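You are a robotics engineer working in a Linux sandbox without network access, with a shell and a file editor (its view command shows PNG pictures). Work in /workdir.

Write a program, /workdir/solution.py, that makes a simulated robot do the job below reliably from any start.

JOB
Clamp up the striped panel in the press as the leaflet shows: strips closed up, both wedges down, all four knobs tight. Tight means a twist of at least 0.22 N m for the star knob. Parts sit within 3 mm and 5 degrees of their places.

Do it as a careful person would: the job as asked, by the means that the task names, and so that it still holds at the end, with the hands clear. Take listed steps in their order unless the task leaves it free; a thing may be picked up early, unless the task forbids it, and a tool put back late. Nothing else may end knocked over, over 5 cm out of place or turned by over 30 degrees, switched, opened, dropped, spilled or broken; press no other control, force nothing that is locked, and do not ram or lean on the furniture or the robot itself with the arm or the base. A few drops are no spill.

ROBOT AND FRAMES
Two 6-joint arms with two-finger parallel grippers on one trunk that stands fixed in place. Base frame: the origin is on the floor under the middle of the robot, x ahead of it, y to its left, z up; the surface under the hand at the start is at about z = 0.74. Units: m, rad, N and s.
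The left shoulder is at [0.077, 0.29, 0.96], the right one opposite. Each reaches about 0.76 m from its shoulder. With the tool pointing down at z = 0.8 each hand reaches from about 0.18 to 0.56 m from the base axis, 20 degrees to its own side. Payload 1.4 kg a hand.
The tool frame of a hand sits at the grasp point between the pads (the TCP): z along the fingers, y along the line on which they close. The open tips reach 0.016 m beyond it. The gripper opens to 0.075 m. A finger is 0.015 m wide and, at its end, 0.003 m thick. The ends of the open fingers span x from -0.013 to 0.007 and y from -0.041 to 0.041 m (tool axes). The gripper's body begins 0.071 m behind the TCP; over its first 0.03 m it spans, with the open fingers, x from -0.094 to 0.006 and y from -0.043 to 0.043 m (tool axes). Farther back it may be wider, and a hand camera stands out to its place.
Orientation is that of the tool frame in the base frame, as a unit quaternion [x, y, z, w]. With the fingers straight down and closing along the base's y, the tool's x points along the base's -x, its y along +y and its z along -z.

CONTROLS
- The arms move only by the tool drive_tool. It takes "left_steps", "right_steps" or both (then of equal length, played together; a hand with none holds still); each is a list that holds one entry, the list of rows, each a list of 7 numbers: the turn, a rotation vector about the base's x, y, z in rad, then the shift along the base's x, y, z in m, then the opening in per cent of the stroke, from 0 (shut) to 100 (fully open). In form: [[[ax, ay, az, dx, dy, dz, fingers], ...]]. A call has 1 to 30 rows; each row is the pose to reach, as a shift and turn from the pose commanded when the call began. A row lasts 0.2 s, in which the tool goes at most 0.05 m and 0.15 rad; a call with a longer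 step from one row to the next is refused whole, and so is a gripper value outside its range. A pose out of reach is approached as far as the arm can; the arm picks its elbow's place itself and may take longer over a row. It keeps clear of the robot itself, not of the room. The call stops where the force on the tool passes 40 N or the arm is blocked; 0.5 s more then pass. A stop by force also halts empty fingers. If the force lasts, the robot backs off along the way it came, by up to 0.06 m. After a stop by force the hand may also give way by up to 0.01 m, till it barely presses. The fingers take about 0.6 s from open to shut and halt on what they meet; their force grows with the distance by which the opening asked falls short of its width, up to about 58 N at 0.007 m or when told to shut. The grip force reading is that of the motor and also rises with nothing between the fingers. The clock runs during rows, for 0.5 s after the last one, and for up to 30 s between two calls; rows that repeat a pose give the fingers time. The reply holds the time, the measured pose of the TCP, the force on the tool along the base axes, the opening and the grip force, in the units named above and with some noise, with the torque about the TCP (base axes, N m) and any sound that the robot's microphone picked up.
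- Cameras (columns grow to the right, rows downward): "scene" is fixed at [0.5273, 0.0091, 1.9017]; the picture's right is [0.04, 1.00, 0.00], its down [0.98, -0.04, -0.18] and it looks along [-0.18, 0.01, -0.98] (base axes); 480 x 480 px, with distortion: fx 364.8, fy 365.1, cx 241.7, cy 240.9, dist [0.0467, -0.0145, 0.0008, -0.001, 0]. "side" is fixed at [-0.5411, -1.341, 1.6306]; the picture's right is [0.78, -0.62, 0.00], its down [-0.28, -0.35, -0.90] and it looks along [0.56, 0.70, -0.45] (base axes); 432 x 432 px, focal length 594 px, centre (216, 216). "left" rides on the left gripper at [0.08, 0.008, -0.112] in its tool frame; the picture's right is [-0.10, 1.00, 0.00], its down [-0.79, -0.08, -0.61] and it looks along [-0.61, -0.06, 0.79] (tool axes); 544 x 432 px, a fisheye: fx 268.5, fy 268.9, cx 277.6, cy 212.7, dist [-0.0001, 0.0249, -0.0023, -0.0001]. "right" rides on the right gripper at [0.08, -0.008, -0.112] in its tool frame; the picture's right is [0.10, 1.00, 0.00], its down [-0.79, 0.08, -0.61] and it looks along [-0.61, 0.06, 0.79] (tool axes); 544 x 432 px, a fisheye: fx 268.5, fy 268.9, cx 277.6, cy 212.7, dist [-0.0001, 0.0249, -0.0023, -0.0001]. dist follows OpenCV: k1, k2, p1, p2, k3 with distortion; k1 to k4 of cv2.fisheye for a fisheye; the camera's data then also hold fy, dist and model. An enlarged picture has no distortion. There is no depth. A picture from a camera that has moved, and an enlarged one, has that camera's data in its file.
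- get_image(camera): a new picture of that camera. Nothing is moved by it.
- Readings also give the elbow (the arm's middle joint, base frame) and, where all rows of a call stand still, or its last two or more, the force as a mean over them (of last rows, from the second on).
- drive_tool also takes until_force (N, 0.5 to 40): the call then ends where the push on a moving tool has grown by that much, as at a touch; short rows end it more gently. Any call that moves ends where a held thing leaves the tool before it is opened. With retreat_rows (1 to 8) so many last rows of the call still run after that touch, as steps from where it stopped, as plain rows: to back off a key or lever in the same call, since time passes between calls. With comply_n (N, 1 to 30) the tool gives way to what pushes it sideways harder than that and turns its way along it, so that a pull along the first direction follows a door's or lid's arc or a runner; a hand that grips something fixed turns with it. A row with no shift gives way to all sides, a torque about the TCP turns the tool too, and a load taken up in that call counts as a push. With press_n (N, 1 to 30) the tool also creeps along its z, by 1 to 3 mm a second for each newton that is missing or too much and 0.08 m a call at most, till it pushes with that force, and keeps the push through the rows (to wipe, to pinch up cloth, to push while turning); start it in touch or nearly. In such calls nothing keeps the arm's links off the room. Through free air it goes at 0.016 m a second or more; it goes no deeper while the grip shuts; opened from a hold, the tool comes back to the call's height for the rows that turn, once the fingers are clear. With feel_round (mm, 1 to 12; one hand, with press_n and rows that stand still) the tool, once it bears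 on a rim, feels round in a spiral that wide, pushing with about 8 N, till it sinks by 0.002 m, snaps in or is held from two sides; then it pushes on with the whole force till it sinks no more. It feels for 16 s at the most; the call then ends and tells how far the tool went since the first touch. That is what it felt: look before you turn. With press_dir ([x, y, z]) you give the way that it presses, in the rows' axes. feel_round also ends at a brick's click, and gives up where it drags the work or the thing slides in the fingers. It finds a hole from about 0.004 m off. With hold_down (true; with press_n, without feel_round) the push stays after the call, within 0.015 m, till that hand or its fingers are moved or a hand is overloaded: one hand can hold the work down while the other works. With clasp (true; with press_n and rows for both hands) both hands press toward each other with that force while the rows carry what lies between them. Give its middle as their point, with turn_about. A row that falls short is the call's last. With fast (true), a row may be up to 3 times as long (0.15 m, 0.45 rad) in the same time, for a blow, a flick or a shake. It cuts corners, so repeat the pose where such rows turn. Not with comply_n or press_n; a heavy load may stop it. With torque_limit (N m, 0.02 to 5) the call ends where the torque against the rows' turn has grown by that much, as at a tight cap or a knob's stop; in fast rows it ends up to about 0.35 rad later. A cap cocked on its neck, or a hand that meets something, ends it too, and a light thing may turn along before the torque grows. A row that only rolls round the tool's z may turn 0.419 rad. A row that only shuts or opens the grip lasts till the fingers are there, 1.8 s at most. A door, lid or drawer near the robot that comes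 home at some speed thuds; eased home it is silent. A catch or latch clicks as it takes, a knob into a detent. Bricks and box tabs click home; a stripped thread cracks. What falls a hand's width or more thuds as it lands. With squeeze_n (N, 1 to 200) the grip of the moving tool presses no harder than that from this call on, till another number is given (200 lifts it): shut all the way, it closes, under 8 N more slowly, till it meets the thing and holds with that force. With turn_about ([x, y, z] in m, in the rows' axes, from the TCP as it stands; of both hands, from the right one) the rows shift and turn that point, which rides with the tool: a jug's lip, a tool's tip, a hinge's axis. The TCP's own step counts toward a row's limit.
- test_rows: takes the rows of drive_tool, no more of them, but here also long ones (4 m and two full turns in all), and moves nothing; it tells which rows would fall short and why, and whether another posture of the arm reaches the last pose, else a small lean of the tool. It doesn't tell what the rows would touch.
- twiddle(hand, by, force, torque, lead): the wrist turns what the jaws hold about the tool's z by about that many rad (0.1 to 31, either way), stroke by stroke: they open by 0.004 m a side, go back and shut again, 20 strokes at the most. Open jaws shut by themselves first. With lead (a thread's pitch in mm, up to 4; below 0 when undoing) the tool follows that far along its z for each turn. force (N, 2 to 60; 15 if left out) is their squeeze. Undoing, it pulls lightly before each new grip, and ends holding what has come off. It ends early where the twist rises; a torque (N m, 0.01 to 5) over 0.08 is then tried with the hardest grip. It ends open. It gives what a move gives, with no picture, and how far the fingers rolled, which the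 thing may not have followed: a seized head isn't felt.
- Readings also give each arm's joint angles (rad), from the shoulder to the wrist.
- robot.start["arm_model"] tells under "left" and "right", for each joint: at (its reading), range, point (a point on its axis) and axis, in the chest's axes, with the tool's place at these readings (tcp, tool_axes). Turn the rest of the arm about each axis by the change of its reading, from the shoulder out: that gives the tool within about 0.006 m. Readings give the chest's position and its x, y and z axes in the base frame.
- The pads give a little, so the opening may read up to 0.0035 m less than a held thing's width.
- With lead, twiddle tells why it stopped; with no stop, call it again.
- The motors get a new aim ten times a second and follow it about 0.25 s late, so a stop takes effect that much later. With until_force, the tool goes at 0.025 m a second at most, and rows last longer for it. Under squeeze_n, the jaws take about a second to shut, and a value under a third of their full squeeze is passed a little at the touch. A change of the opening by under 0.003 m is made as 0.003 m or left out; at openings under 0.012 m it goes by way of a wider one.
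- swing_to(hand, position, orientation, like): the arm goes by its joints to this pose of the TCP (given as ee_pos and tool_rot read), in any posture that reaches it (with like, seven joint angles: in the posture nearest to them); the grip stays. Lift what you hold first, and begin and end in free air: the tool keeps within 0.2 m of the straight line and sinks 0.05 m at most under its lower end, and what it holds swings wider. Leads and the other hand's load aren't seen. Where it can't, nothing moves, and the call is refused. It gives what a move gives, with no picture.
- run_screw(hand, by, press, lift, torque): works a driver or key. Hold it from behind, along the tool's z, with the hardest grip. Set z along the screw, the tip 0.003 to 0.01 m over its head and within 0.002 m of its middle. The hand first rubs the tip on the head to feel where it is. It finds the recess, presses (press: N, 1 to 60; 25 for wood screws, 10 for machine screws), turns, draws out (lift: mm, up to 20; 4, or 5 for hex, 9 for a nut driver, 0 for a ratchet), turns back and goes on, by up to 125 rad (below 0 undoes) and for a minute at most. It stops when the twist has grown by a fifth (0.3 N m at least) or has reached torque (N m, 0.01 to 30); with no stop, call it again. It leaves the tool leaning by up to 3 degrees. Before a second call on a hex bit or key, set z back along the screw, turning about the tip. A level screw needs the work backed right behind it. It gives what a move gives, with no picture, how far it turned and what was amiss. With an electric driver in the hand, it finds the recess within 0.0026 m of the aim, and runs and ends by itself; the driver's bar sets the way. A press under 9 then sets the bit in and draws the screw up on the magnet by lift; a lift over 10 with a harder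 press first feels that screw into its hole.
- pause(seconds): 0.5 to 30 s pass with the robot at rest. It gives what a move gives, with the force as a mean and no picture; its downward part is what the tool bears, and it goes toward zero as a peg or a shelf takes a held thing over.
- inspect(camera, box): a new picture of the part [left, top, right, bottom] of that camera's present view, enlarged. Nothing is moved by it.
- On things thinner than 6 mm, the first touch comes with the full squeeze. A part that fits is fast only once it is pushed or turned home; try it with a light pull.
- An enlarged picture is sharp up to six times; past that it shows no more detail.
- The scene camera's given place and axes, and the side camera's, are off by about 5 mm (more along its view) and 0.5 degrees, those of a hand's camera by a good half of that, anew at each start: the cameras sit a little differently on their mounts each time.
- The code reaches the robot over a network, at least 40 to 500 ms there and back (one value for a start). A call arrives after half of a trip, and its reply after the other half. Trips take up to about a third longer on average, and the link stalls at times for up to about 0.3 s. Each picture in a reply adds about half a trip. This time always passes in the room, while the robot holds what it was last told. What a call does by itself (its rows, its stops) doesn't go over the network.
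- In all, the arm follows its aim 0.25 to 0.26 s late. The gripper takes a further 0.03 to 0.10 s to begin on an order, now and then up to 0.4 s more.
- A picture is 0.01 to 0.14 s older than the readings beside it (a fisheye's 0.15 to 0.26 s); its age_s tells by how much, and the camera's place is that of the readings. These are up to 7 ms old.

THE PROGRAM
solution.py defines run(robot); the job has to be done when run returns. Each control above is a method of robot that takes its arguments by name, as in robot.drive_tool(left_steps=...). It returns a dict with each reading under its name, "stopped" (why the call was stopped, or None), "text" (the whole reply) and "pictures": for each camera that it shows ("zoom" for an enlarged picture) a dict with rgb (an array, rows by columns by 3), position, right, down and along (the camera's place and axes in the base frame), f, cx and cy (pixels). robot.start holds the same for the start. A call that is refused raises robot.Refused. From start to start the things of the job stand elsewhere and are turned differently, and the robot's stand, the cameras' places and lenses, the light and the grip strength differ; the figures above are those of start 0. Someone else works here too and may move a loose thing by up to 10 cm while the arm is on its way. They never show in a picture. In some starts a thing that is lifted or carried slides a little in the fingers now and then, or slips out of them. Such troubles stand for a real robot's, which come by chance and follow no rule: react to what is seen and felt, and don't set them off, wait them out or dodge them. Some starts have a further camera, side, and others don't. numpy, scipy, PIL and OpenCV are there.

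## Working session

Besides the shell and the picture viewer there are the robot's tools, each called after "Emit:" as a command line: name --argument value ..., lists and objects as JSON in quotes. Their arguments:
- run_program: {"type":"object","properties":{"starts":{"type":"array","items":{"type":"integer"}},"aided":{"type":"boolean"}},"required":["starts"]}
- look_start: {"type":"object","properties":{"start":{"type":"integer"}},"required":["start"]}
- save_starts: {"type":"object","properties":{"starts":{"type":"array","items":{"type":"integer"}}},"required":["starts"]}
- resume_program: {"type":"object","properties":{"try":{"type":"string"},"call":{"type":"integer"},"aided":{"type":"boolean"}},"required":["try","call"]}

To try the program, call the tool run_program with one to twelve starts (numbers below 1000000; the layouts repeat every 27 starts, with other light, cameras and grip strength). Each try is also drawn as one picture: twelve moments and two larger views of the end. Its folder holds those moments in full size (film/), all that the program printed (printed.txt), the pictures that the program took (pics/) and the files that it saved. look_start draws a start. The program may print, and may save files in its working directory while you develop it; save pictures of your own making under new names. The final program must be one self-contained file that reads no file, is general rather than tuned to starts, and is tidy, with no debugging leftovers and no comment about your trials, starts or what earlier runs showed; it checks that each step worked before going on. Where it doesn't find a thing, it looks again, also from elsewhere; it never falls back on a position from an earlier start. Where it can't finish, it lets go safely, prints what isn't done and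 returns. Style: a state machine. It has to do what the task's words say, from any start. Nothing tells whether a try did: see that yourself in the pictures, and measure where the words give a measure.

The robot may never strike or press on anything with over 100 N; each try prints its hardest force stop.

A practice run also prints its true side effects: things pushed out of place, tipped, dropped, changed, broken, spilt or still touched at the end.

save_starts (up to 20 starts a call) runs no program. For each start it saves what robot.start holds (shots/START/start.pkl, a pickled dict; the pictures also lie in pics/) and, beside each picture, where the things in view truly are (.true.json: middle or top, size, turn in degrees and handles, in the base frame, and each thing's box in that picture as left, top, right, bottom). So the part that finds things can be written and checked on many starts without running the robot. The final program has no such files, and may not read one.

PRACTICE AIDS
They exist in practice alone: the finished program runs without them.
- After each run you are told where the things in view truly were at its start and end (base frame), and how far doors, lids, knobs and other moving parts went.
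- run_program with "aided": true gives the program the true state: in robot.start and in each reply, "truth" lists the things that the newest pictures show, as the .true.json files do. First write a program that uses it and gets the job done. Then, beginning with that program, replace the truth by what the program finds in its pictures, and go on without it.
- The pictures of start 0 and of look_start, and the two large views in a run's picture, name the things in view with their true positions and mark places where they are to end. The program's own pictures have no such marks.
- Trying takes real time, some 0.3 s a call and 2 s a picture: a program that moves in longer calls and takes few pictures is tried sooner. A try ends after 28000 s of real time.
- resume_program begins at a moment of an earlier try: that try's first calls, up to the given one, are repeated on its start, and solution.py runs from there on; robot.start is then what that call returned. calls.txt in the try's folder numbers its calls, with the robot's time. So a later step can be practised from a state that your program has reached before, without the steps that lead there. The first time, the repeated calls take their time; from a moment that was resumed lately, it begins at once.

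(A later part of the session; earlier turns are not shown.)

Emit:
resume_program --try "010_start2" --call 123 --aided true

```text
start 2: the program crashed; ended at 232 s after 4 calls; force stops 0; side effects: none; picture: runs/014_start2/film.png
truly, at the start (base frame, m): wide ash strip middle [0.427, 0.334, 0.749], turned -7.0 degrees; narrow walnut strip middle [0.217, 0.394, 0.749], turned 92.0 degrees; narrow ash strip middle [0.351, -0.216, 0.749], turned 5.0 degrees; wide walnut strip middle [0.46, -0.285, 0.749], turned 1.0 degrees; narrow ash strip middle [0.378, 0.246, 0.749], turned -4.0 degrees; narrow walnut strip middle [0.475, 0.172, 0.749], turned -6.0 degrees; wide ash strip middle [0.468, 0.44, 0.749], turned 178.0 degrees; press wedge middle [0.556, -0.213, 0.763], turned 5.0 degrees; oak clamping bar middle [0.357, -0.341, 0.75], turned -93.0 degrees; press wedge middle [0.613, -0.387, 0.763], turned -123.0 degrees; oak clamping bar middle [0.385, -0.394, 0.75], turned -90.0 degrees; star knob middle [0.402, -0.547, 0.751], turned -29.0 degrees; star knob middle [0.367, -0.466, 0.751], turned 111.0 degrees; star knob middle [0.265, -0.526, 0.751], turned -79.0 degrees; star knob middle [0.607, -0.455, 0.751], turned 117.0 degrees
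truly, at the end (base frame, m): wide ash strip middle [0.505, -0.02, 0.781], turned -90.0 degrees; narrow walnut strip middle [0.217, 0.394, 0.749], turned 92.0 degrees; narrow ash strip middle [0.454, -0.021, 0.781], turned 90.0 degrees; wide walnut strip middle [0.427, -0.019, 0.781], turned 90.0 degrees; narrow ash strip middle [0.4, -0.019, 0.781], turned -90.0 degrees; narrow walnut strip middle [0.477, -0.021, 0.781], turned -90.0 degrees; wide ash strip middle [0.468, 0.44, 0.749], turned 178.0 degrees; press wedge middle [0.556, -0.213, 0.763], turned 5.0 degrees; oak clamping bar middle [0.357, -0.341, 0.75], turned -93.0 degrees; press wedge middle [0.613, -0.387, 0.763], turned -123.0 degrees; oak clamping bar middle [0.385, -0.394, 0.75], turned -90.0 degrees; star knob middle [0.402, -0.547, 0.751], turned -29.0 degrees; star knob middle [0.367, -0.466, 0.751], turned 111.0 degrees; star knob middle [0.265, -0.526, 0.751], turned -79.0 degrees; star knob middle [0.607, -0.455, 0.751], turned 117.0 degrees; model divider middle [0.295, -0.623, 0.8], turned -90.0 degrees
Traceback (most recent call last):
  File "solution.py", line 6, in run
    job.lay_strip(k); job.push_strip(k); checkpoint(job,f's{k}')
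    ~~~~~~~~~~~~~^^^
  File "/workdir/core.py", line 1003, in lay_strip
    self.pick(hand, strip, grip)
    ~~~~~~~~~^^^^^^^^^^^^^^^^^^^
  File "/workdir/core.py", line 942, in pick
    raise Trouble(f"the fingers missed the {thing.kind}")
core.Trouble: the fingers missed the narrow walnut
```

```bash
cd /workdir; ls; cat build.sh; wc -l src/*; cat runs/014_start2/notes.txt | tail -40; cat solution.py
```

```text
__pycache__
build.sh
core.py
dev.py
exp_hand.py
lib.py
pics
plot.py
runs
shots
solution.py
src
start0
tmp
tools_m.py
vis.py
#!/bin/bash
cd /workdir; cat src/[a-z]_*.py > core.py
  321 src/a_base.py
   63 src/b_kin.py
  160 src/c_fit.py
  206 src/d_hand.py
    7 src/e_dev.py
  192 src/f_cell.py
  126 src/h_job.py
 1075 total
LAY 5 left 0.15 [-0.03  0.    0.02] [0.22 0.39 0.74]
CALL 124 drive_tool ["left hand out of reach, approached as far as the arm can: row 17 (row 17: the arm would meet the robot's body; short by 0.005 m and 0.017 rad)"]
move left 17 dq [ -3.42 -56.11 -17.35  65.59   2.67  -4.27] dp [-0.42  1.09 11.2 ] F [-1.1 -1.1  0.6] [ 0.01  0.02 -0.04] w 0.0445
look left agree 0.793 cam [-0.17 -0.08 -0.03 -0.21  0.03  0.13] [('narrow walnut', 258, 0.73), ('wide ash', 174, 0.89)]
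  pic 27
CALL 126 drive_tool ["left hand out of reach, approached as far as the arm can: row 6 (row 6: the arm would meet the robot's body; short by 0.006 m and 0.017 rad)"]
move left 7 dq [   5.53 -116.13  -23.1   134.77    0.24    4.05] dp [ 0.18 -0.79 20.2 ] F [-0.1  0.   1.5] [0.   0.07 0.01] w 0.0445
gripped narrow walnut 0.0 0.028 off [ -1.93  -0.   -19.59]
import sys; sys.path.insert(0,'/workdir')
from dev import *
def run(robot):
    job=restore(robot,'010_start2/ck_s4.pkl')
    for k in range(5,7):
        job.lay_strip(k); job.push_strip(k); checkpoint(job,f's{k}')
    for s in (-1,1): job.set_wedge(s); checkpoint(job,f'w{s}')
    for s in (-1,1): job.set_bar(s); checkpoint(job,f'b{s}')
```

```bash
cd /workdir; cat src/a_base.py src/b_kin.py
```

```text
import time

import cv2
import numpy as np
from scipy.spatial import ConvexHull
from scipy.spatial.transform import Rotation

cv2.setNumThreads(1)
np.set_printoptions(precision=2, suppress=True, linewidth=220)  #D
def note(*a): print(*[round(float(x), 4) if isinstance(x, (float, np.floating)) else x for x in a], file=open("notes.txt", "a"))  #D

# ---------------------------------------------------------------- geometry

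X, Y, Z = np.eye(3)
BENCH = 0.74


def rot(v):
    return cv2.Rodrigues(np.asarray(v, float))[0]


def rotvec(R):
    return Rotation.from_matrix(R).as_rotvec()


def wrap(a, period=2 * np.pi):
    return (a + period / 2) % period - period / 2


def skew(v):
    return np.array([[0, -v[2], v[1]], [v[2], 0, -v[0]], [-v[1], v[0], 0]])


def unit(v):
    return v / np.linalg.norm(v, axis=-1, keepdims=True)


class Pose:
    """A rigid placement; `a @ b` chains two, `a(points)` maps points."""

    def __init__(self, p=(0, 0, 0), R=np.eye(3)):
        self.p, self.R = np.array(p, float), np.array(R, float)

    @staticmethod
    def flat(x, y, z, yaw=0.0):
        return Pose((x, y, z), rot(Z * yaw))

    def __matmul__(self, other):
        return Pose(self.p + self.R @ other.p, self.R @ other.R)

    def __call__(self, points):
        return np.asarray(points, float) @ self.R.T + self.p

    @property
    def inv(self):
        return Pose(-self.R.T @ self.p, self.R.T)

    @property
    def yaw(self):
        return np.arctan2(self.R[1, 0], self.R[0, 0])

    @property
    def tilt(self):
        return np.arccos(np.clip(self.R[2, 2], -1, 1))

    def shifted(self, d):
        return Pose(self.p + d, self.R)

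    def nudged(self, twist, pivot=None):
        """Shift by twist[:3] and turn by twist[3:] about the pivot, in the outer frame's axes."""
        pivot = self.p if pivot is None else pivot
        M = rot(twist[3:])
        return Pose(pivot + M @ (self.p - pivot) + twist[:3], M @ self.R)

    @staticmethod
    def of(twist):
        return Pose(twist[:3], rot(twist[3:]))

    def twist_to(self, other):
        return np.r_[other.p - self.p, rotvec(other.R @ self.R.T)]


def tool_axes(heading, lean=0.0):
    """Jaws level and across the heading; the fingers lean from straight down toward the heading."""
    return rot(Z * heading) @ rot(-Y * lean) @ np.diag([-1.0, 1.0, -1.0])


# ---------------------------------------------------------------- shapes

BOX_EDGES = [(0, 1), (2, 3), (4, 5), (6, 7), (0, 2), (1, 3), (4, 6), (5, 7), (0, 4), (1, 5), (2, 6), (3, 7)]


def box(x0, x1, y0, y1, z0, z1):
    return np.array([[x, y, z] for x in (x0, x1) for y in (y0, y1) for z in (z0, z1)], float)


def ring(x, y, z, r, n=16):
    a = np.arange(n) * 2 * np.pi / n
    return np.c_[x + r * np.cos(a), y + r * np.sin(a), np.full(n, z)]


def post(x, y, r, z0, z1):
    return np.r_[ring(x, y, z0, r, 10), ring(x, y, z1, r, 10)]


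def faces(corners):
    """The planes (normal, offset) round the convex solid with these corners."""
    return np.unique(np.round(ConvexHull(corners).equations, 7), axis=0)


def depth_in(points, solid):
    """Positive inside the solid, negative outside."""
    return -(points @ solid[:, :3].T + solid[:, 3]).max(-1)


def line_samples(a, b, step):
    a, d = np.asarray(a, float), np.subtract(b, a)
    n = max(2, int(np.linalg.norm(d) / step))
    return a + np.outer((np.arange(n) + 0.5) / n, d), np.tile(unit(d), (n, 1))


def loop_samples(points):
    return points, unit(np.roll(points, -1, 0) - np.roll(points, 1, 0))


class Shape:
    """Convex solids, and points with tangents on the edges that a camera can see."""

    def __init__(self, boxes=(), curves=(), studs=(), solids=(), step=0.004):
        self.studs = studs
        self.solids = [faces(corners) for corners in boxes]
        parts = [self._real(*line_samples(c[a], c[b], step)) for c in boxes for a, b in BOX_EDGES] + list(curves)
        self.P, self.T = (np.concatenate(x) for x in zip(*parts))
        others = [post(x, y, r * 0.97, z0, z1) for x, y, r, z0, z1 in studs] + list(solids)
        self.solids += [faces(corners) for corners in others]
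        self.corners = np.concatenate(list(boxes) + others)
        self.skin = np.r_[self.corners, self.P]
        self.low, self.high = self.corners.min(0), self.corners.max(0)
        self.middle = (self.low + self.high) / 2
        self.radius = np.linalg.norm(self.corners - self.middle, axis=1).max()

    def _real(self, P, T):
        """Drop edge points that lie inside the union of the boxes or on a flat part of its skin."""
        u = unit(np.cross(T, [0.36, 0.48, 0.8]))
        a = (np.arange(16) * np.pi / 8 + 0.1)[:, None, None]
        around = P + 3e-4 * (np.cos(a) * u + np.sin(a) * np.cross(T, u))
        filled = np.any([depth_in(around, s) > 0 for s in self.solids], 0).sum(0)
        keep = (np.abs(filled - 8) > 1) & (filled < 15)
        return P[keep], T[keep]

    def edges(self, eye):
        """The fixed edges and the outlines of the round studs as seen from the eye."""
        parts = [(self.P, self.T)]
        for x, y, r, z0, z1 in self.studs:
            toward = np.arctan2(eye[1] - y, eye[0] - x)
            half = np.arccos(r / max(np.hypot(eye[0] - x, eye[1] - y), 1.01 * r))
            for a in (toward - half, toward + half):
                u, v = x + r * np.cos(a), y + r * np.sin(a)
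                parts.append(line_samples((u, v, z0), (u, v, z1), 0.0025))
        return tuple(np.concatenate(x) for x in zip(*parts))

    def gap(self, points, beyond):
        """About how near the points come to this shape; anything over `beyond` is not told apart."""
        points = points[np.all((points > self.low - beyond) & (points < self.high + beyond), 1)]
        return min(beyond, *(-depth_in(points, s).max() for s in self.solids)) if len(points) else beyond

    def hides(self, points, eye):
        """Which of the points this shape covers from the eye (all in its own frame)."""
        D = eye - points
        along = np.clip(((self.middle - points) * D).sum(1) / (D * D).sum(1), 0, 1)
        near = np.flatnonzero(np.linalg.norm(points + along[:, None] * D - self.middle, axis=1) < self.radius)
        covered = np.zeros(len(points), bool)
        for solid in self.solids if len(near) else ():
            height = points[near] @ solid[:, :3].T + solid[:, 3] + 1e-4
            slope = D[near] @ solid[:, :3].T
            slope[np.abs(slope) < 1e-12] = 1e-12
            t = -height / slope
            covered[near] |= np.where(slope < 0, t, 0).max(1).clip(0) < np.where(slope > 0, t, 1).min(1).clip(None, 1)
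        return covered


def gap_between(shape, other, pose, beyond):
    """About how near another shape, at that pose in this one's frame, comes to it."""
    middle = pose(other.middle)
    if np.linalg.norm(middle - np.clip(middle, shape.low, shape.high)) > other.radius + beyond:
        return beyond
    return min(shape.gap(pose(other.skin), beyond), other.gap(pose.inv(shape.skin), beyond))


# The press's frame: origin on the bench amid the studs, x toward the fence.
RUNNER_TOP, PANEL_TOP, BAR_TOP, STUD_TOP = 0.032, 0.050, 0.070, 0.084
FENCE_X, RAIL_END_X, RAIL_Y = 0.1085, -0.084, 0.1212
STUD_X, STUD_Y, SLOT_Y = 0.1213, 0.0551, 0.1002
STRIP_HALF, STRIP_HEIGHT, TONGUE = 0.120, 0.018, 0.004


def press_shape():
    boxes = [box(-0.1362, 0.1360, -0.1422, 0.1422, 0, 0.012), box(FENCE_X, 0.1345, -0.1362, 0.1362, 0.012, 0.047)]
    curves, studs = [], []
    for s in (-1, 1):
        block = box(-0.1343, -0.1030, s * 0.0821, s * 0.1182, 0.012, 0.0472)
        block[[5, 7], 0] = -0.1085
        boxes += [block,
                  box(RAIL_END_X, FENCE_X, s * RAIL_Y, s * 0.1362, 0.012, 0.041),
                  box(-0.1103, FENCE_X, s * STUD_Y - 0.013, s * STUD_Y + 0.013, 0.012, RUNNER_TOP),
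                  box(-0.1343, -0.1103, s * STUD_Y - 0.013, s * STUD_Y + 0.013, 0.012, 0.047)]
        for e in (-1, 1):
            studs.append((e * STUD_X, s * STUD_Y, 0.004, 0.047, STUD_TOP - 0.001))
            curves += [loop_samples(ring(e * STUD_X, s * STUD_Y, STUD_TOP, 0.003, 8)),
                       loop_samples(ring(e * 0.0902, s * 0.0221, 0.01201, 0.0038, 8))]
    return Shape(boxes, curves, studs)


def strip_shape(width, tongues=False):
    """Along x, standing on z = 0; the width is that of the top face."""
    boxes = [box(-STRIP_HALF, STRIP_HALF, -width / 2, width / 2, 0, STRIP_HEIGHT)]
    if tongues:
        boxes.append(box(-STRIP_HALF, STRIP_HALF, -width / 2 - TONGUE, width / 2 + TONGUE, 0.006, 0.012))
    return Shape(boxes)


def bar_shape():
    holes = [loop_samples(ring(e * STUD_X, 0, 0.02001, 0.005, 14)) for e in (-1, 1)]
    return Shape([box(-0.136, 0.136, -0.013, 0.013, 0, 0.020)], holes)


def wedge_shape():
    """The upright face looks along +x, the sloping one along -x."""
    body = box(-0.0135, 0.0135, -0.015, 0.015, 0, 0.045)
    body[[0, 2], 0] = -0.0065
    return Shape([body], step=0.002)


def knob_shape():
    a = np.arange(48) * np.pi / 24
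    r = 0.0163 + 0.0012 * np.cos(6 * a)
    star = lambda z: np.c_[r * np.cos(a), r * np.sin(a), np.full(len(a), z)]
    curves = [loop_samples(c) for c in (star(0.0205), star(0.010), ring(0, 0, 0.02201, 0.006), ring(0, 0, 0.02201, 0.0042))]
    return Shape(curves=curves, solids=[post(0, 0, 0.0155, 0.010, 0.0205), post(0, 0, 0.009, 0, 0.022)])


SHAPES = {"press": press_shape(), "wide ash": strip_shape(0.036), "narrow ash": strip_shape(0.026),
          "wide walnut": strip_shape(0.028, True), "narrow walnut": strip_shape(0.020, True),
          "bar": bar_shape(), "wedge": wedge_shape(), "knob": knob_shape()}


# ---------------------------------------------------------------- pictures

class View:
    """One picture with its lens; points are given in the camera's own frame."""

    def __init__(self, picture):
        u, _, v = np.linalg.svd(np.array([picture["right"], picture["down"], picture["along"]], float).T)
        self.given = Pose(picture["position"], u @ v)
        self.rgb = np.asarray(picture["rgb"])
        self.focal = np.array([picture["f"], picture.get("fy", picture["f"])], float)
        self.centre = np.array([picture["cx"], picture["cy"]], float)
        self.dist = np.array(picture.get("dist", np.zeros(5)), float)
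        self.fisheye = picture.get("model") == "fisheye"
        self.size = np.array(self.rgb.shape[1::-1])
        self._smooth = self._maps = None

    def pixels(self, C):
        k, xy = self.dist, C[..., :2]
        if self.fisheye:
            r = np.linalg.norm(xy, axis=-1)
            t = np.arctan2(r, C[..., 2])
            s = t * t
            n = xy * (t * (1 + s * (k[0] + s * (k[1] + s * (k[2] + s * k[3])))) / np.maximum(r, 1e-9))[..., None]
        else:
            n = xy / np.maximum(C[..., 2:], 1e-4)
            s = np.minimum((n * n).sum(-1, keepdims=True), 2)
            n = n * (1 + s * (k[0] + s * (k[1] + s * k[4])) + 2 * (n @ k[[3, 2]])[..., None]) + s * k[[3, 2]]
        return n * self.focal + self.centre

    def shows(self, C, margin=4):
        uv = self.pixels(C)
        inside = (C[..., 2] > 0.01) & np.all((uv > margin) & (uv < self.size - 1 - margin), -1)
        return inside & (np.linalg.norm(uv - self.centre, axis=-1) < 1.1 * self.focal[0]) if self.fisheye else inside

    def gradient(self, C):
        """Pixels per metre of a point's motion: N x 2 x 3."""
        uv = self.pixels(C)
        return np.stack([(self.pixels(C + 1e-5 * e) - uv) / 1e-5 for e in (X, Y, Z)], -1)

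    @property
    def smooth(self):
        if self._smooth is None:
            self._smooth = cv2.GaussianBlur(np.sqrt(self.rgb.astype(np.float32) + 8) * 16, (0, 0), 0.7)
        return self._smooth

    @property
    def edge_maps(self):
        """For each of eight normal directions, the distance to the nearest edge that has it."""
        if self._maps is None:
            image = cv2.GaussianBlur(self.smooth, (0, 0), 0.8)
            gx, gy = cv2.Sobel(image, -1, 1, 0), cv2.Sobel(image, -1, 0, 1)
            size = np.hypot(gx, gy)
            best = size.argmax(2)[..., None]
            gx, gy = (np.take_along_axis(g, best, 2)[..., 0] for g in (gx, gy))
            low = max(12.0, 3.0 * np.percentile(size.max(2), 30))
            edge = cv2.Canny(gx.astype(np.int16), gy.astype(np.int16), low, 1.8 * low, L2gradient=True) > 0
            direction = np.arctan2(gy, gx) * 8 / np.pi
            self._maps = np.stack([cv2.distanceTransform(
                np.uint8(~(edge & (np.abs(wrap(direction - k, 8)) < 1.1))), cv2.DIST_L2, 3) for k in range(8)])
        return self._maps

    def edge_peaks(self, uv, normal, reach, keep=3):
        """Offsets and strengths of the clearest colour steps along each normal."""
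        s = np.arange(-reach - 1.5, reach + 1.51, 0.5)
        along = np.c_[-normal[:, 1], normal[:, 0]]
        profile = 0
        for side in (-1.5, 0, 1.5):
            g = ((uv + side * along)[:, None] + s[:, None] * normal[:, None]).astype(np.float32)
            profile = profile + cv2.remap(self.smooth, g[..., 0], g[..., 1], cv2.INTER_CUBIC, borderMode=cv2.BORDER_REPLICATE)
        step = np.linalg.norm(profile[:, 2:] - profile[:, :-2], axis=2) / 5.2
        a, b, c = step[:, :-2], step[:, 1:-1], step[:, 2:]
        strength = np.where((b > a) & (b >= c) & (b > 2.5), b, 0)
        offset = s[2:-2] + np.clip(0.25 * (a - c) / np.minimum(a - 2 * b + c, -1e-6), -0.5, 0.5)
        order = np.argsort(-strength, 1)[:, :keep]
        return np.take_along_axis(offset, order, 1), np.take_along_axis(strength, order, 1)


# ---------------------------------------------------------------- kinematics

SIDE = {"left": 1, "right": -1}
SHOULDER_X, SHOULDER_Y, SHOULDER_Z, SHOULDER_OUT = 0.06, 0.30, 0.96, 0.02
UPPER_ARM, FOREARM, WRIST, HAND = 0.264, np.array([0.245, 0, 0.06]), 0.074, np.array([0.1664, 0, -0.044])
FLANGE_TO_TOOL = np.array([[0, 0, 1.0], [0, 1, 0], [-1, 0, 0]])
JOINT_LOW = np.array([-2.4, -1.4, 0.42, -1.48, 0.10, -2.0])
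JOINT_HIGH = np.array([2.4, 2.0, 2.9, 1.48, 3.04, 2.0])


def shoulder(side):
    return np.array([SHOULDER_X, side * SHOULDER_Y, SHOULDER_Z])


def chain(side, q):
    """The tool's pose, and a point on and the axis of each of the six joints."""
    R1 = rot(-side * q[0] * Z)
    R2 = R1 @ rot(q[1] * Y)
    R3 = R2 @ rot((q[2] - np.pi / 2) * Y)
    R4 = R3 @ rot(q[3] * Y)
    R5 = R4 @ rot(side * (q[4] - np.pi / 2) * Z)
    R6 = R5 @ rot(-side * q[5] * X)
    points = np.cumsum([shoulder(side), R1[:, 0] * SHOULDER_OUT, R2[:, 2] * UPPER_ARM, R3 @ FOREARM, R4[:, 0] * WRIST, 0 * X], 0)
    axes = np.array([-side * Z, R1[:, 1], R1[:, 1], R1[:, 1], side * R4[:, 2], -side * R5[:, 0]])
    return Pose(points[5] + R6 @ HAND, R6 @ FLANGE_TO_TOOL), points, axes


def forward(side, q):
    return chain(side, q)[0]


def jacobian(side, q):
    tool, points, axes = chain(side, q)
    return np.r_[np.cross(axes, tool.p - points).T, axes.T]


def inverse(side, tool):
    """The joint angles for a tool pose, elbow up, or None if the arm is too short."""
    flange = tool.R @ FLANGE_TO_TOOL.T
    wrist = tool.p - flange @ HAND - shoulder(side)
    swing = np.arctan2(wrist[1], wrist[0])
    R1 = rot(swing * Z)
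    pointing = R1.T @ flange[:, 0]
    pitch, sway = np.arctan2(-pointing[2], pointing[0]), np.arcsin(np.clip(pointing[1], -1, 1))
    out = np.hypot(wrist[0], wrist[1]) - SHOULDER_OUT - WRIST * np.cos(pitch)
    up = wrist[2] + WRIST * np.sin(pitch)
    forearm = np.linalg.norm(FOREARM)
    cosine = (out * out + up * up - UPPER_ARM ** 2 - forearm ** 2) / (2 * UPPER_ARM * forearm)
    if abs(cosine) > 1:
        return None
    bend = np.arccos(cosine)
    q2 = np.arctan2(out, up) - np.arctan2(forearm * np.sin(bend), UPPER_ARM + forearm * cosine)
    q3 = bend + np.arctan2(FOREARM[2], FOREARM[0])
    roll = (R1 @ rot(pitch * Y) @ rot(sway * Z)).T @ flange
    return np.array([-side * swing, q2, q3, pitch - q2 - q3 + np.pi / 2, np.pi / 2 + side * sway,
                     -side * np.arctan2(roll[2, 1], roll[1, 1])])


def joint_room(q):
    """How far the posture is from the nearest joint limit; negative beyond it."""
    return -1.0 if q is None else min((q - JOINT_LOW).min(), (JOINT_HIGH - q).min())
```

```bash
cd /workdir; cat src/c_fit.py src/d_hand.py
```

```text
# ---------------------------------------------------------------- matching shapes to pictures

FIXED = np.zeros((6, 0))
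RANDOM = np.random.default_rng(1)


def lying(shift, turn):
    """The spread of a thing that may slide and turn on a level surface."""
    return np.diag([shift, shift, 0, 0, 0, turn])[:, [0, 1, 5]]


def loose(shift, turn):
    return np.diag(np.r_[np.broadcast_to(shift, 3), np.broadcast_to(turn, 3)])


class Item:
    """A shape in a match. The spread's columns are its one-sigma twists; a rider moves with the camera."""

    def __init__(self, shape, pose, spread=FIXED, rides=False, measured=True, outline=False):
        self.shape, self.start, self.pose, self.spread = shape, pose, pose, spread
        self.rides, self.measured, self.outline = rides, measured, outline
        self.seen, self.agree = 0, 0.0


class Match:
    """Finds the camera's and the items' poses at which the items' edges meet those in the pictures."""

    def __init__(self, views, camera, spread, items):
        self.views, self.start, self.camera, self.spread, self.items = views, camera, camera, spread, items
        ends = np.cumsum([spread.shape[1]] + [item.spread.shape[1] for item in items])
        self.own = slice(0, ends[0])
        for item, a, b in zip(items, ends, ends[1:]):
            item.own = slice(a, b)
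        self.z = np.zeros(ends[-1])
        self.cov = np.eye(ends[-1])
        self.score = 0.0
        self._place(self.z)
        self._sample()

    def _place(self, z):
        self.z = z
        self.camera = self.start.nudged(self.spread @ z[self.own])
        for item in self.items:
            item.pose = item.start.nudged(item.spread @ z[item.own])
            item.frame = self.start if item.rides else self.camera
            item.local = item.frame.inv @ item.pose

    def _sample(self):
        """Choose the edge points that are in view, each in the sharpest picture that shows it."""
        self.groups = []
        eyes = [item.local.inv for item in self.items]
        for item, eye in zip(self.items, eyes):
            if not item.measured:
                continue
            P, T = item.shape.edges(eye.p)
            C = item.local(P)
            which = np.full(len(P), -1)
            for k, view in sorted(enumerate(self.views), key=lambda e: e[1].focal[0]):
                which[view.shows(C)] = k
            keep = np.flatnonzero(which >= 0)
            for other, inward in zip(self.items, eyes):
                if len(keep) and not item.outline:
                    keep = keep[~other.shape.hides(inward(C[keep]), inward.p)]
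            for k, view in enumerate(self.views):
                mine = keep[which[keep] == k]
                if len(mine):
                    length = np.linalg.norm(view.pixels(item.local(P[mine] + 1e-3 * T[mine])) - view.pixels(C[mine]), axis=1)
                    self.groups.append((item, view, P[mine], T[mine], np.clip(length * 1.5, 0, 1)))

    def _project(self):
        """For each picture: the points' pixels, normals, weights, items and their motion per variable."""
        out = {}
        for item, view, P, T, weight in self.groups:
            C = item.local(P)
            uv, G = view.pixels(C), view.gradient(C)
            tangent = unit(np.einsum("nij,nj->ni", G, T @ item.local.R.T) + 1e-9)
            G = G @ item.frame.R.T
            J = np.zeros((len(P), 2, len(self.z)))
            lever = P @ item.pose.R.T
            J[..., item.own] = np.concatenate([G, np.cross(lever[:, None], G)], 2) @ item.spread
            if not item.rides:
                lever = lever + item.pose.p - self.camera.p
                J[..., self.own] = -np.concatenate([G, np.cross(lever[:, None], G)], 2) @ self.spread
            owner = np.full(len(P), self.items.index(item))
            out.setdefault(view, []).append((uv, np.c_[-tangent[:, 1], tangent[:, 0]], weight, owner, J))
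        return [(view, *(np.concatenate(x) for x in zip(*parts))) for view, parts in out.items()]

    def search(self, tries=3, crowd=1200):
        """Anneal a crowd of guesses on the edge maps, then refine the best distinct ones."""
        total = sum(len(group[2]) for group in self.groups)
        if total < 12:
            return self.refine()
        parts = []
        for view, uv, normal, weight, _, J in self._project():
            pick = RANDOM.random(len(uv)) < weight * 350 / total
            facing = np.round(np.arctan2(normal[pick, 1], normal[pick, 0]) * 8 / np.pi).astype(int) % 8
            parts.append((view, np.float32(uv[pick]), facing, np.float32(J[pick])))
        motion = np.concatenate([J.reshape(-1, len(self.z)) for *_, J in parts])
        _, size, axes = np.linalg.svd(motion / np.sqrt(max(len(motion), 1) / 2), full_matrices=False)
        axes, size = axes[size > 1.0], size[size > 1.0]
        if not len(size):
            return self.refine()
        parts = [(view, uv, facing, J @ np.float32(axes.T)) for view, uv, facing, J in parts]

        def cost(guesses, blur):
            misses = []
            for view, uv, facing, J in parts:
                at = (uv[..., None] + J @ np.float32(guesses.T) + 0.5).astype(np.int32)
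                x, y = np.clip(at[:, 0], 0, view.size[0] - 1), np.clip(at[:, 1], 0, view.size[1] - 1)
                misses.append(np.minimum(view.edge_maps[facing[:, None], y, x] / blur, 1))
            return np.concatenate(misses).mean(0) + 0.004 * (guesses ** 2).sum(1)

        guesses = RANDOM.normal(size=(2 * crowd, len(size))) * 1.2
        guesses[0] = 0
        for blur in np.geomspace(np.clip(size[0] * 0.6, 3, 14), 2.5, 6):
            best = guesses[np.argsort(cost(guesses, blur))[:crowd // 12]]
            step = np.minimum(blur * 0.45 / size, 0.6)
            guesses = np.r_[best, np.repeat(best, 11, 0) + RANDOM.normal(size=(11 * len(best), len(size))) * step]
        guesses = guesses[np.argsort(cost(guesses, 2.5))]
        results = []
        for _ in range(tries):
            if len(guesses):
                self._place(guesses[0] @ axes)
                self.refine((5, 3, 2))
                results.append((self.score, self.z))
                guesses = guesses[np.linalg.norm((guesses - guesses[0]) * size, axis=1) > 4]
        self._place(max(results, key=lambda r: r[0])[1])
        return self.refine((3, 2, 2))

    def refine(self, reaches=(5, 3, 2, 2)):
        """Robust least squares on the colour steps found across the edges."""
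        self._sample()
        for item in self.items:
            item.seen, item.agree = 0, 0.0
        if not self.groups:
            return self
        for reach in reaches:
            rows = [(np.einsum("ni,nik->nk", normal, J), weight, owner, *view.edge_peaks(uv, normal, reach))
                    for view, uv, normal, weight, owner, J in self._project()]
            A, weight, owner, offset, strength = (np.concatenate(x) for x in zip(*rows))
            trust = np.minimum(strength / 10, 1) * (strength / np.maximum(strength[:, :1], 1e-6)) ** 0.5
            step = np.zeros(len(self.z))
            for width in np.geomspace(reach / 2, max(reach / 5, 0.5), 4):
                miss = offset - (A @ step)[:, None]
                pull = trust / (1 + (miss / width) ** 2) ** 2
                nearest = pull.argmax(1)[:, None]
                w = np.take_along_axis(pull, nearest, 1)[:, 0] * weight / max(width, 1.2) ** 2
                information = (A.T * w) @ A + np.eye(len(step))
                step = np.linalg.solve(information, A.T @ (w * np.take_along_axis(offset, nearest, 1)[:, 0]) - self.z)
            self._place(self.z + step)
        hit = ((np.abs(offset - (A @ step)[:, None]) < 1.0) & (strength > 3)).any(1) * weight
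        for k, item in enumerate(self.items):
            item.seen = weight[owner == k].sum()
            item.agree = hit[owner == k].sum() / max(item.seen, 1)
        self.cov = np.linalg.inv(information)
        self.agree = hit.sum() / max(weight.sum(), 1)
        self.score = self.agree - 0.002 * self.z @ self.z
        return self


# ---------------------------------------------------------------- one arm

STROKE = 0.075
MOUNT = {"left": Pose((0.08, 0.008, -0.1117), rot([-0.4961, -0.5473, 1.6017])),
         "right": Pose((0.08, -0.008, -0.1113), rot([-0.5330, -0.4837, 1.4156]))}
PLAY = np.array([3.2, 1.0, 0.2, 0.6, 1.4, 1.0]) * 1e-3
FRICTION = np.array([4.5, 15.5, 9.0, 9.5, 9.7, 7.7]) * 1e-3
STIFFNESS = np.array([80.0, 80.0, 80.0, 10.0, 10.0, 10.0])
FLEX = np.array([0, 0.83, 0.12, 6.9, 7.8, 0]) * 1e-3
# What the readings leave out: joint offsets, the base's and the tip's twist, a passing twist, the wrist's flex.
ERROR_MEAN = np.r_[0, 3, 3, 22, 0, 0, 6, 0, -2, 0, -15, 0, np.zeros(13)] * 1e-3
PASSING = np.r_[[0.5] * 3, [1.7] * 3] * 1e-3
ERROR_SPREAD = np.r_[np.r_[5, 7, 4, 35, 16, 30, 12, 9, 5, 6, 8, 9, 2.5, 2.5, 2.5, 6, 6, 6] * 1e-3, PASSING, 2.5e-3]

FINGER_OUTLINES = np.array([[[3.8, 0.1, 15.2], [-4.4, 0, 15.0], [-6.7, 0, 14.4], [-19.0, 0, 0.2], [-31.0, 0.7, -13.4]],
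                            [[3.8, 0.1, 15.2], [6.5, 1.5, 12.4], [6.4, 2.9, 5.2], [6.7, 6.4, -15.4], [8.8, 11.2, -29.7]]]) * 1e-3
FINGER_SECTIONS = np.array([[-6, 5, 2, 16], [-13, 7, 3, 8], [-33, 7, 6.5, -15], [-80, 10, 26, -68]]) * 1e-3
TRUNK = Shape([box(-0.1, 0.165, -0.42, 0.42, 0.79, 0.857)],
              solids=[post(SHOULDER_X, s * SHOULDER_Y, 0.07, 0.857, 1.0) for s in (-1, 1)], step=0.01)
_HANDS = {}


class Trouble(Exception):
    """A step did not go as planned."""


def hand_shape(width):
    """The gripper and its camera in the tool's frame, with the fingers' outlines as edges."""
    key = round(width, 4)
    if key not in _HANDS:
        solids = [box(-0.094, 0.010, -0.045, 0.045, -0.105, -0.066), box(-0.085, -0.005, -0.04, 0.04, -0.21, -0.105),
                  MOUNT["left"](box(-0.013, 0.013, -0.013, 0.013, -0.026, -0.001)) * [1, 1.7, 1] - [0, 0.0136, 0]]
        curves = []
        for s in (-1, 1):
            sections = [[[x, s * (key / 2 + y), z] for x in (x0, x1) for y in (0, thick)] for x0, x1, thick, z in FINGER_SECTIONS]
            solids += [np.array(sections[0] + sections[1] + sections[2]), np.array(sections[2] + sections[3])]
            for outline in (FINGER_OUTLINES + [0, key / 2, 0]) * [1, s, 1]:
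                curves += [line_samples(a, b, 0.001) for a, b in zip(outline, outline[1:])]
        _HANDS[key] = shape = Shape(curves=curves, solids=solids)
        shape.skin = np.r_[shape.corners, shape.P[::5]]
    return _HANDS[key]


def gravity_torque(side, q):
    tool, points, axes = chain(side, q)
    centres = np.r_[(points[1:4] + points[2:5]) / 2, tool([[-0.044, 0, -0.09]])]
    carried = np.array([11.8, 9.8, 4.4, 9.8]) * (np.arange(6)[:, None] <= [1, 2, 3, 5])
    lever = carried @ centres - carried.sum(1)[:, None] * points
    return axes[:, 1] * lever[:, 0] - axes[:, 0] * lever[:, 1]


class Hand:
    """Moves one arm by its joints, and learns from its camera where the readings are wrong."""

    def __init__(self, robot, name):
        self.robot, self.name, self.side = robot, name, SIDE[name]
        self.mount = MOUNT[name]
        self.errors, self.cov = ERROR_MEAN.copy(), np.diag(ERROR_SPREAD ** 2)
        self.lead = np.array([-FRICTION, FRICTION]) + [0, -0.0007, -0.0023, 0.0009, 0, 0]
        self.q = np.delete(robot.start[name + "_joint angles"], 2)
        self._read(robot.start)
        self.aim, self.looked_at = self.motors.copy(), self.q
        self.opening, self.held, self.grasp, self.parked = STROKE, None, None, False

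    def _read(self, reply):
        q = np.delete(reply[self.name + "_joint angles"], 2)
        told = Pose(reply[self.name + "_ee_pos"], Rotation.from_quat(reply[self.name + "_tool_rot"]).as_matrix())
        weight = np.r_[[5e3] * 3, [1e3] * 3]
        self.motors = q + np.linalg.lstsq(np.r_[jacobian(self.side, q) * weight[:, None], np.eye(6) * 2e3],
                                          np.r_[forward(self.side, q).twist_to(told) * weight, np.zeros(6)], rcond=None)[0]
        self.q = np.clip(self.q, self.motors - PLAY, self.motors + PLAY)
        self.width = reply[self.name + "_grip_width"]
        self.force, self.moment = np.array(reply[self.name + "_ft_force"]), np.array(reply[self.name + "_moment"])

    # ---- where the tool truly is

    def _model(self, errors):
        base = Pose().nudged(errors[6:12], shoulder(self.side))
        return base, Pose.of(errors[12:18] + errors[18:24]), FLEX + np.eye(6)[3] * errors[24]

    def tool_at(self, q, errors=None):
        errors = self.errors if errors is None else errors
        base, tip, flex = self._model(errors)
        return base @ forward(self.side, q + errors[:6] + flex * gravity_torque(self.side, q)) @ tip

    @property
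    def tool(self):
        return self.tool_at(self.q)

    def solve(self, pose, room=0.0):
        """The joint readings that bring the tool to this pose, or None."""
        base, tip, flex = self._model(self.errors)
        q = inverse(self.side, base.inv @ pose @ tip.inv)
        if q is not None:
            q = q - self.errors[:6]
            q = q - flex * gravity_torque(self.side, q)
        return q if joint_room(q) >= room else None

    def trunk_gap(self, q, width, held=None, grasp=None):
        """How near the hand, and what it holds, come to the robot's own trunk."""
        told = forward(self.side, q)
        bodies = [(hand_shape(round(width, 3)), told)] + ([(held.shape, told @ grasp)] if held else [])
        return min(gap_between(TRUNK, shape, pose, 0.02) for shape, pose in bodies)

    def picture(self, zoom=None):
        if zoom is None:
            return View(self.robot.get_image(camera=self.name)["pictures"][self.name])
        return View(self.robot.inspect(camera=self.name, box=zoom)["pictures"]["zoom"])

    def camera_spread(self):
        """The camera's expected pose and the twists by which the errors may move it."""
        keep = np.exp(-np.linalg.norm(self.q - self.looked_at) / 0.4 - 0.1)
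        fade = np.r_[np.ones(18), [keep] * 6, 1]
        self.errors, self.looked_at = self.errors * fade, self.q
        self.cov = self.cov * np.outer(fade, fade) + np.diag(np.r_[np.zeros(18), (1 - keep ** 2) * PASSING ** 2, 0])
        camera = self.tool @ self.mount
        return camera, np.array([camera.twist_to(self.tool_at(self.q, self.errors + 0.01 * e) @ self.mount) / 0.01
                                 for e in np.linalg.cholesky(self.cov).T]).T

    def learn(self, match):
        root, own = np.linalg.cholesky(self.cov), match.own
        n = len(root)
        self.errors = self.errors + root @ match.z[own][:n]
        self.cov = root @ (match.cov[own, own][:n, :n] + 1e-4 * np.eye(n)) @ root.T

    def find_fingers(self):
        """Measure the camera's place on its mount from the fingers' outlines."""
        fingers = Item(hand_shape(self.width), Pose(), outline=True)
        match = Match([self.picture([180, 130, 376, 286])], MOUNT[self.name], loose(0.0025, 0.004), [fingers]).search(4, 2400)
        if fingers.agree > 0.6:
            self.mount = match.camera
        return fingers.agree > 0.6

    # ---- moving

    def park(self):
        if not self.parked:
            self.anchor(Pose((0.17, 0.42 * self.side, 1.0), tool_axes(0.85 * self.side)))
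            self.parked = True

    def anchor(self, told):
        """Swing to a pose of the readings, which also makes the commanded pose known again."""
        turn = Rotation.from_matrix(told.R).as_quat()
        self._read(self.robot.swing_to(hand=self.name, position=told.p.tolist(), orientation=turn.tolist()))
        self.aim = inverse(self.side, told)

    def _drive(self, aims, **options):
        """Command these joint angles, one a row, with more rows wherever a step is too long."""
        poses = [forward(self.side, self.aim)]
        for a, b in zip([self.aim] + aims, aims):
            step = poses[-1].twist_to(forward(self.side, b))
            n = int(max(np.linalg.norm(step[:3]) / 0.043, np.linalg.norm(step[3:]) / 0.13)) + 1
            poses += [forward(self.side, a + (b - a) * (k + 1) / n) for k in range(n)]
        fingers = float(np.clip(100 * self.opening / STROKE, 0, 100))
        self.aim, self.parked = aims[-1], False
        for first in range(0, len(poses) - 1, 30):
            rows = [np.roll(poses[first].twist_to(pose), 3).tolist() + [fingers] for pose in poses[first + 1:first + 31]]
            reply = self.robot.drive_tool(**{self.name + "_steps": [rows]}, **options)
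            self._read(reply)
            if reply["stopped"]:
                self.aim = self.motors.copy()
                raise Trouble(f"the {self.name} arm stopped: {reply['stopped']}")

    def _give(self, q, force):
        """How far the joints' aims must lie ahead for the tool to exert this force and moment."""
        force = np.array(force, float)
        if self.held:
            tool, weight = forward(self.side, q), self.held.weight * Z
            force += np.r_[weight, np.cross(tool.R @ self.grasp(self.held.shape.middle), weight)]
        return jacobian(self.side, q).T @ force / STIFFNESS

    def follow(self, path, force=np.zeros(6), free=True, **options):
        """Run through joint angles, leading each joint by its play and friction, and end exerting the force."""
        last, motors, aims = self.q, self.motors, []
        lead = np.clip(self.aim - motors - self._give(last, np.zeros(6)), *self.lead)
        for k, q in enumerate(path):
            moves = np.abs(q - last) > 4e-4
            ahead = np.where(moves, q + PLAY * np.sign(q - last), motors)
            lead = np.clip(lead + 5 * (ahead - motors), *self.lead)
            last, motors = np.where(moves, q, last), ahead
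            aims.append(motors + lead + self._give(q, force * (k + 1) / len(path)))
        self._drive(aims, **options)
        note("move", self.name, len(path), "dq", (self.q - path[-1]) * 1e3, "dp", (self.tool.p - self.tool_at(path[-1]).p) * 1e3, "F", self.force, self.moment, "w", self.width)  #D
        if free:
            self.lead -= 0.25 * np.clip(self.motors - motors, -0.01, 0.01) * (self.lead == lead)

    def line(self, start, poses, step, turn=0.08):
        """Joint angles along straight lines through the poses, or None if any is out of reach."""
        path = []
        for a, b in zip([start] + list(poses), poses):
            twist = a.twist_to(b)
            n = int(max(np.linalg.norm(twist[:3]) / step, np.linalg.norm(twist[3:]) / turn)) + 1
            path += [self.solve(a.nudged(twist * (k + 1) / n), -0.04) for k in range(n)]
        return None if any(q is None for q in path) else path

    def move(self, *poses, step=0.008, **options):
        path = self.line(self.tool, poses, step)
        if path is None:
            raise Trouble(f"the {self.name} arm cannot reach")
        self.follow(path, **options)

    def set_opening(self, width):
        self.opening = min(width, STROKE)
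        self._drive([self.aim] * 3)
```

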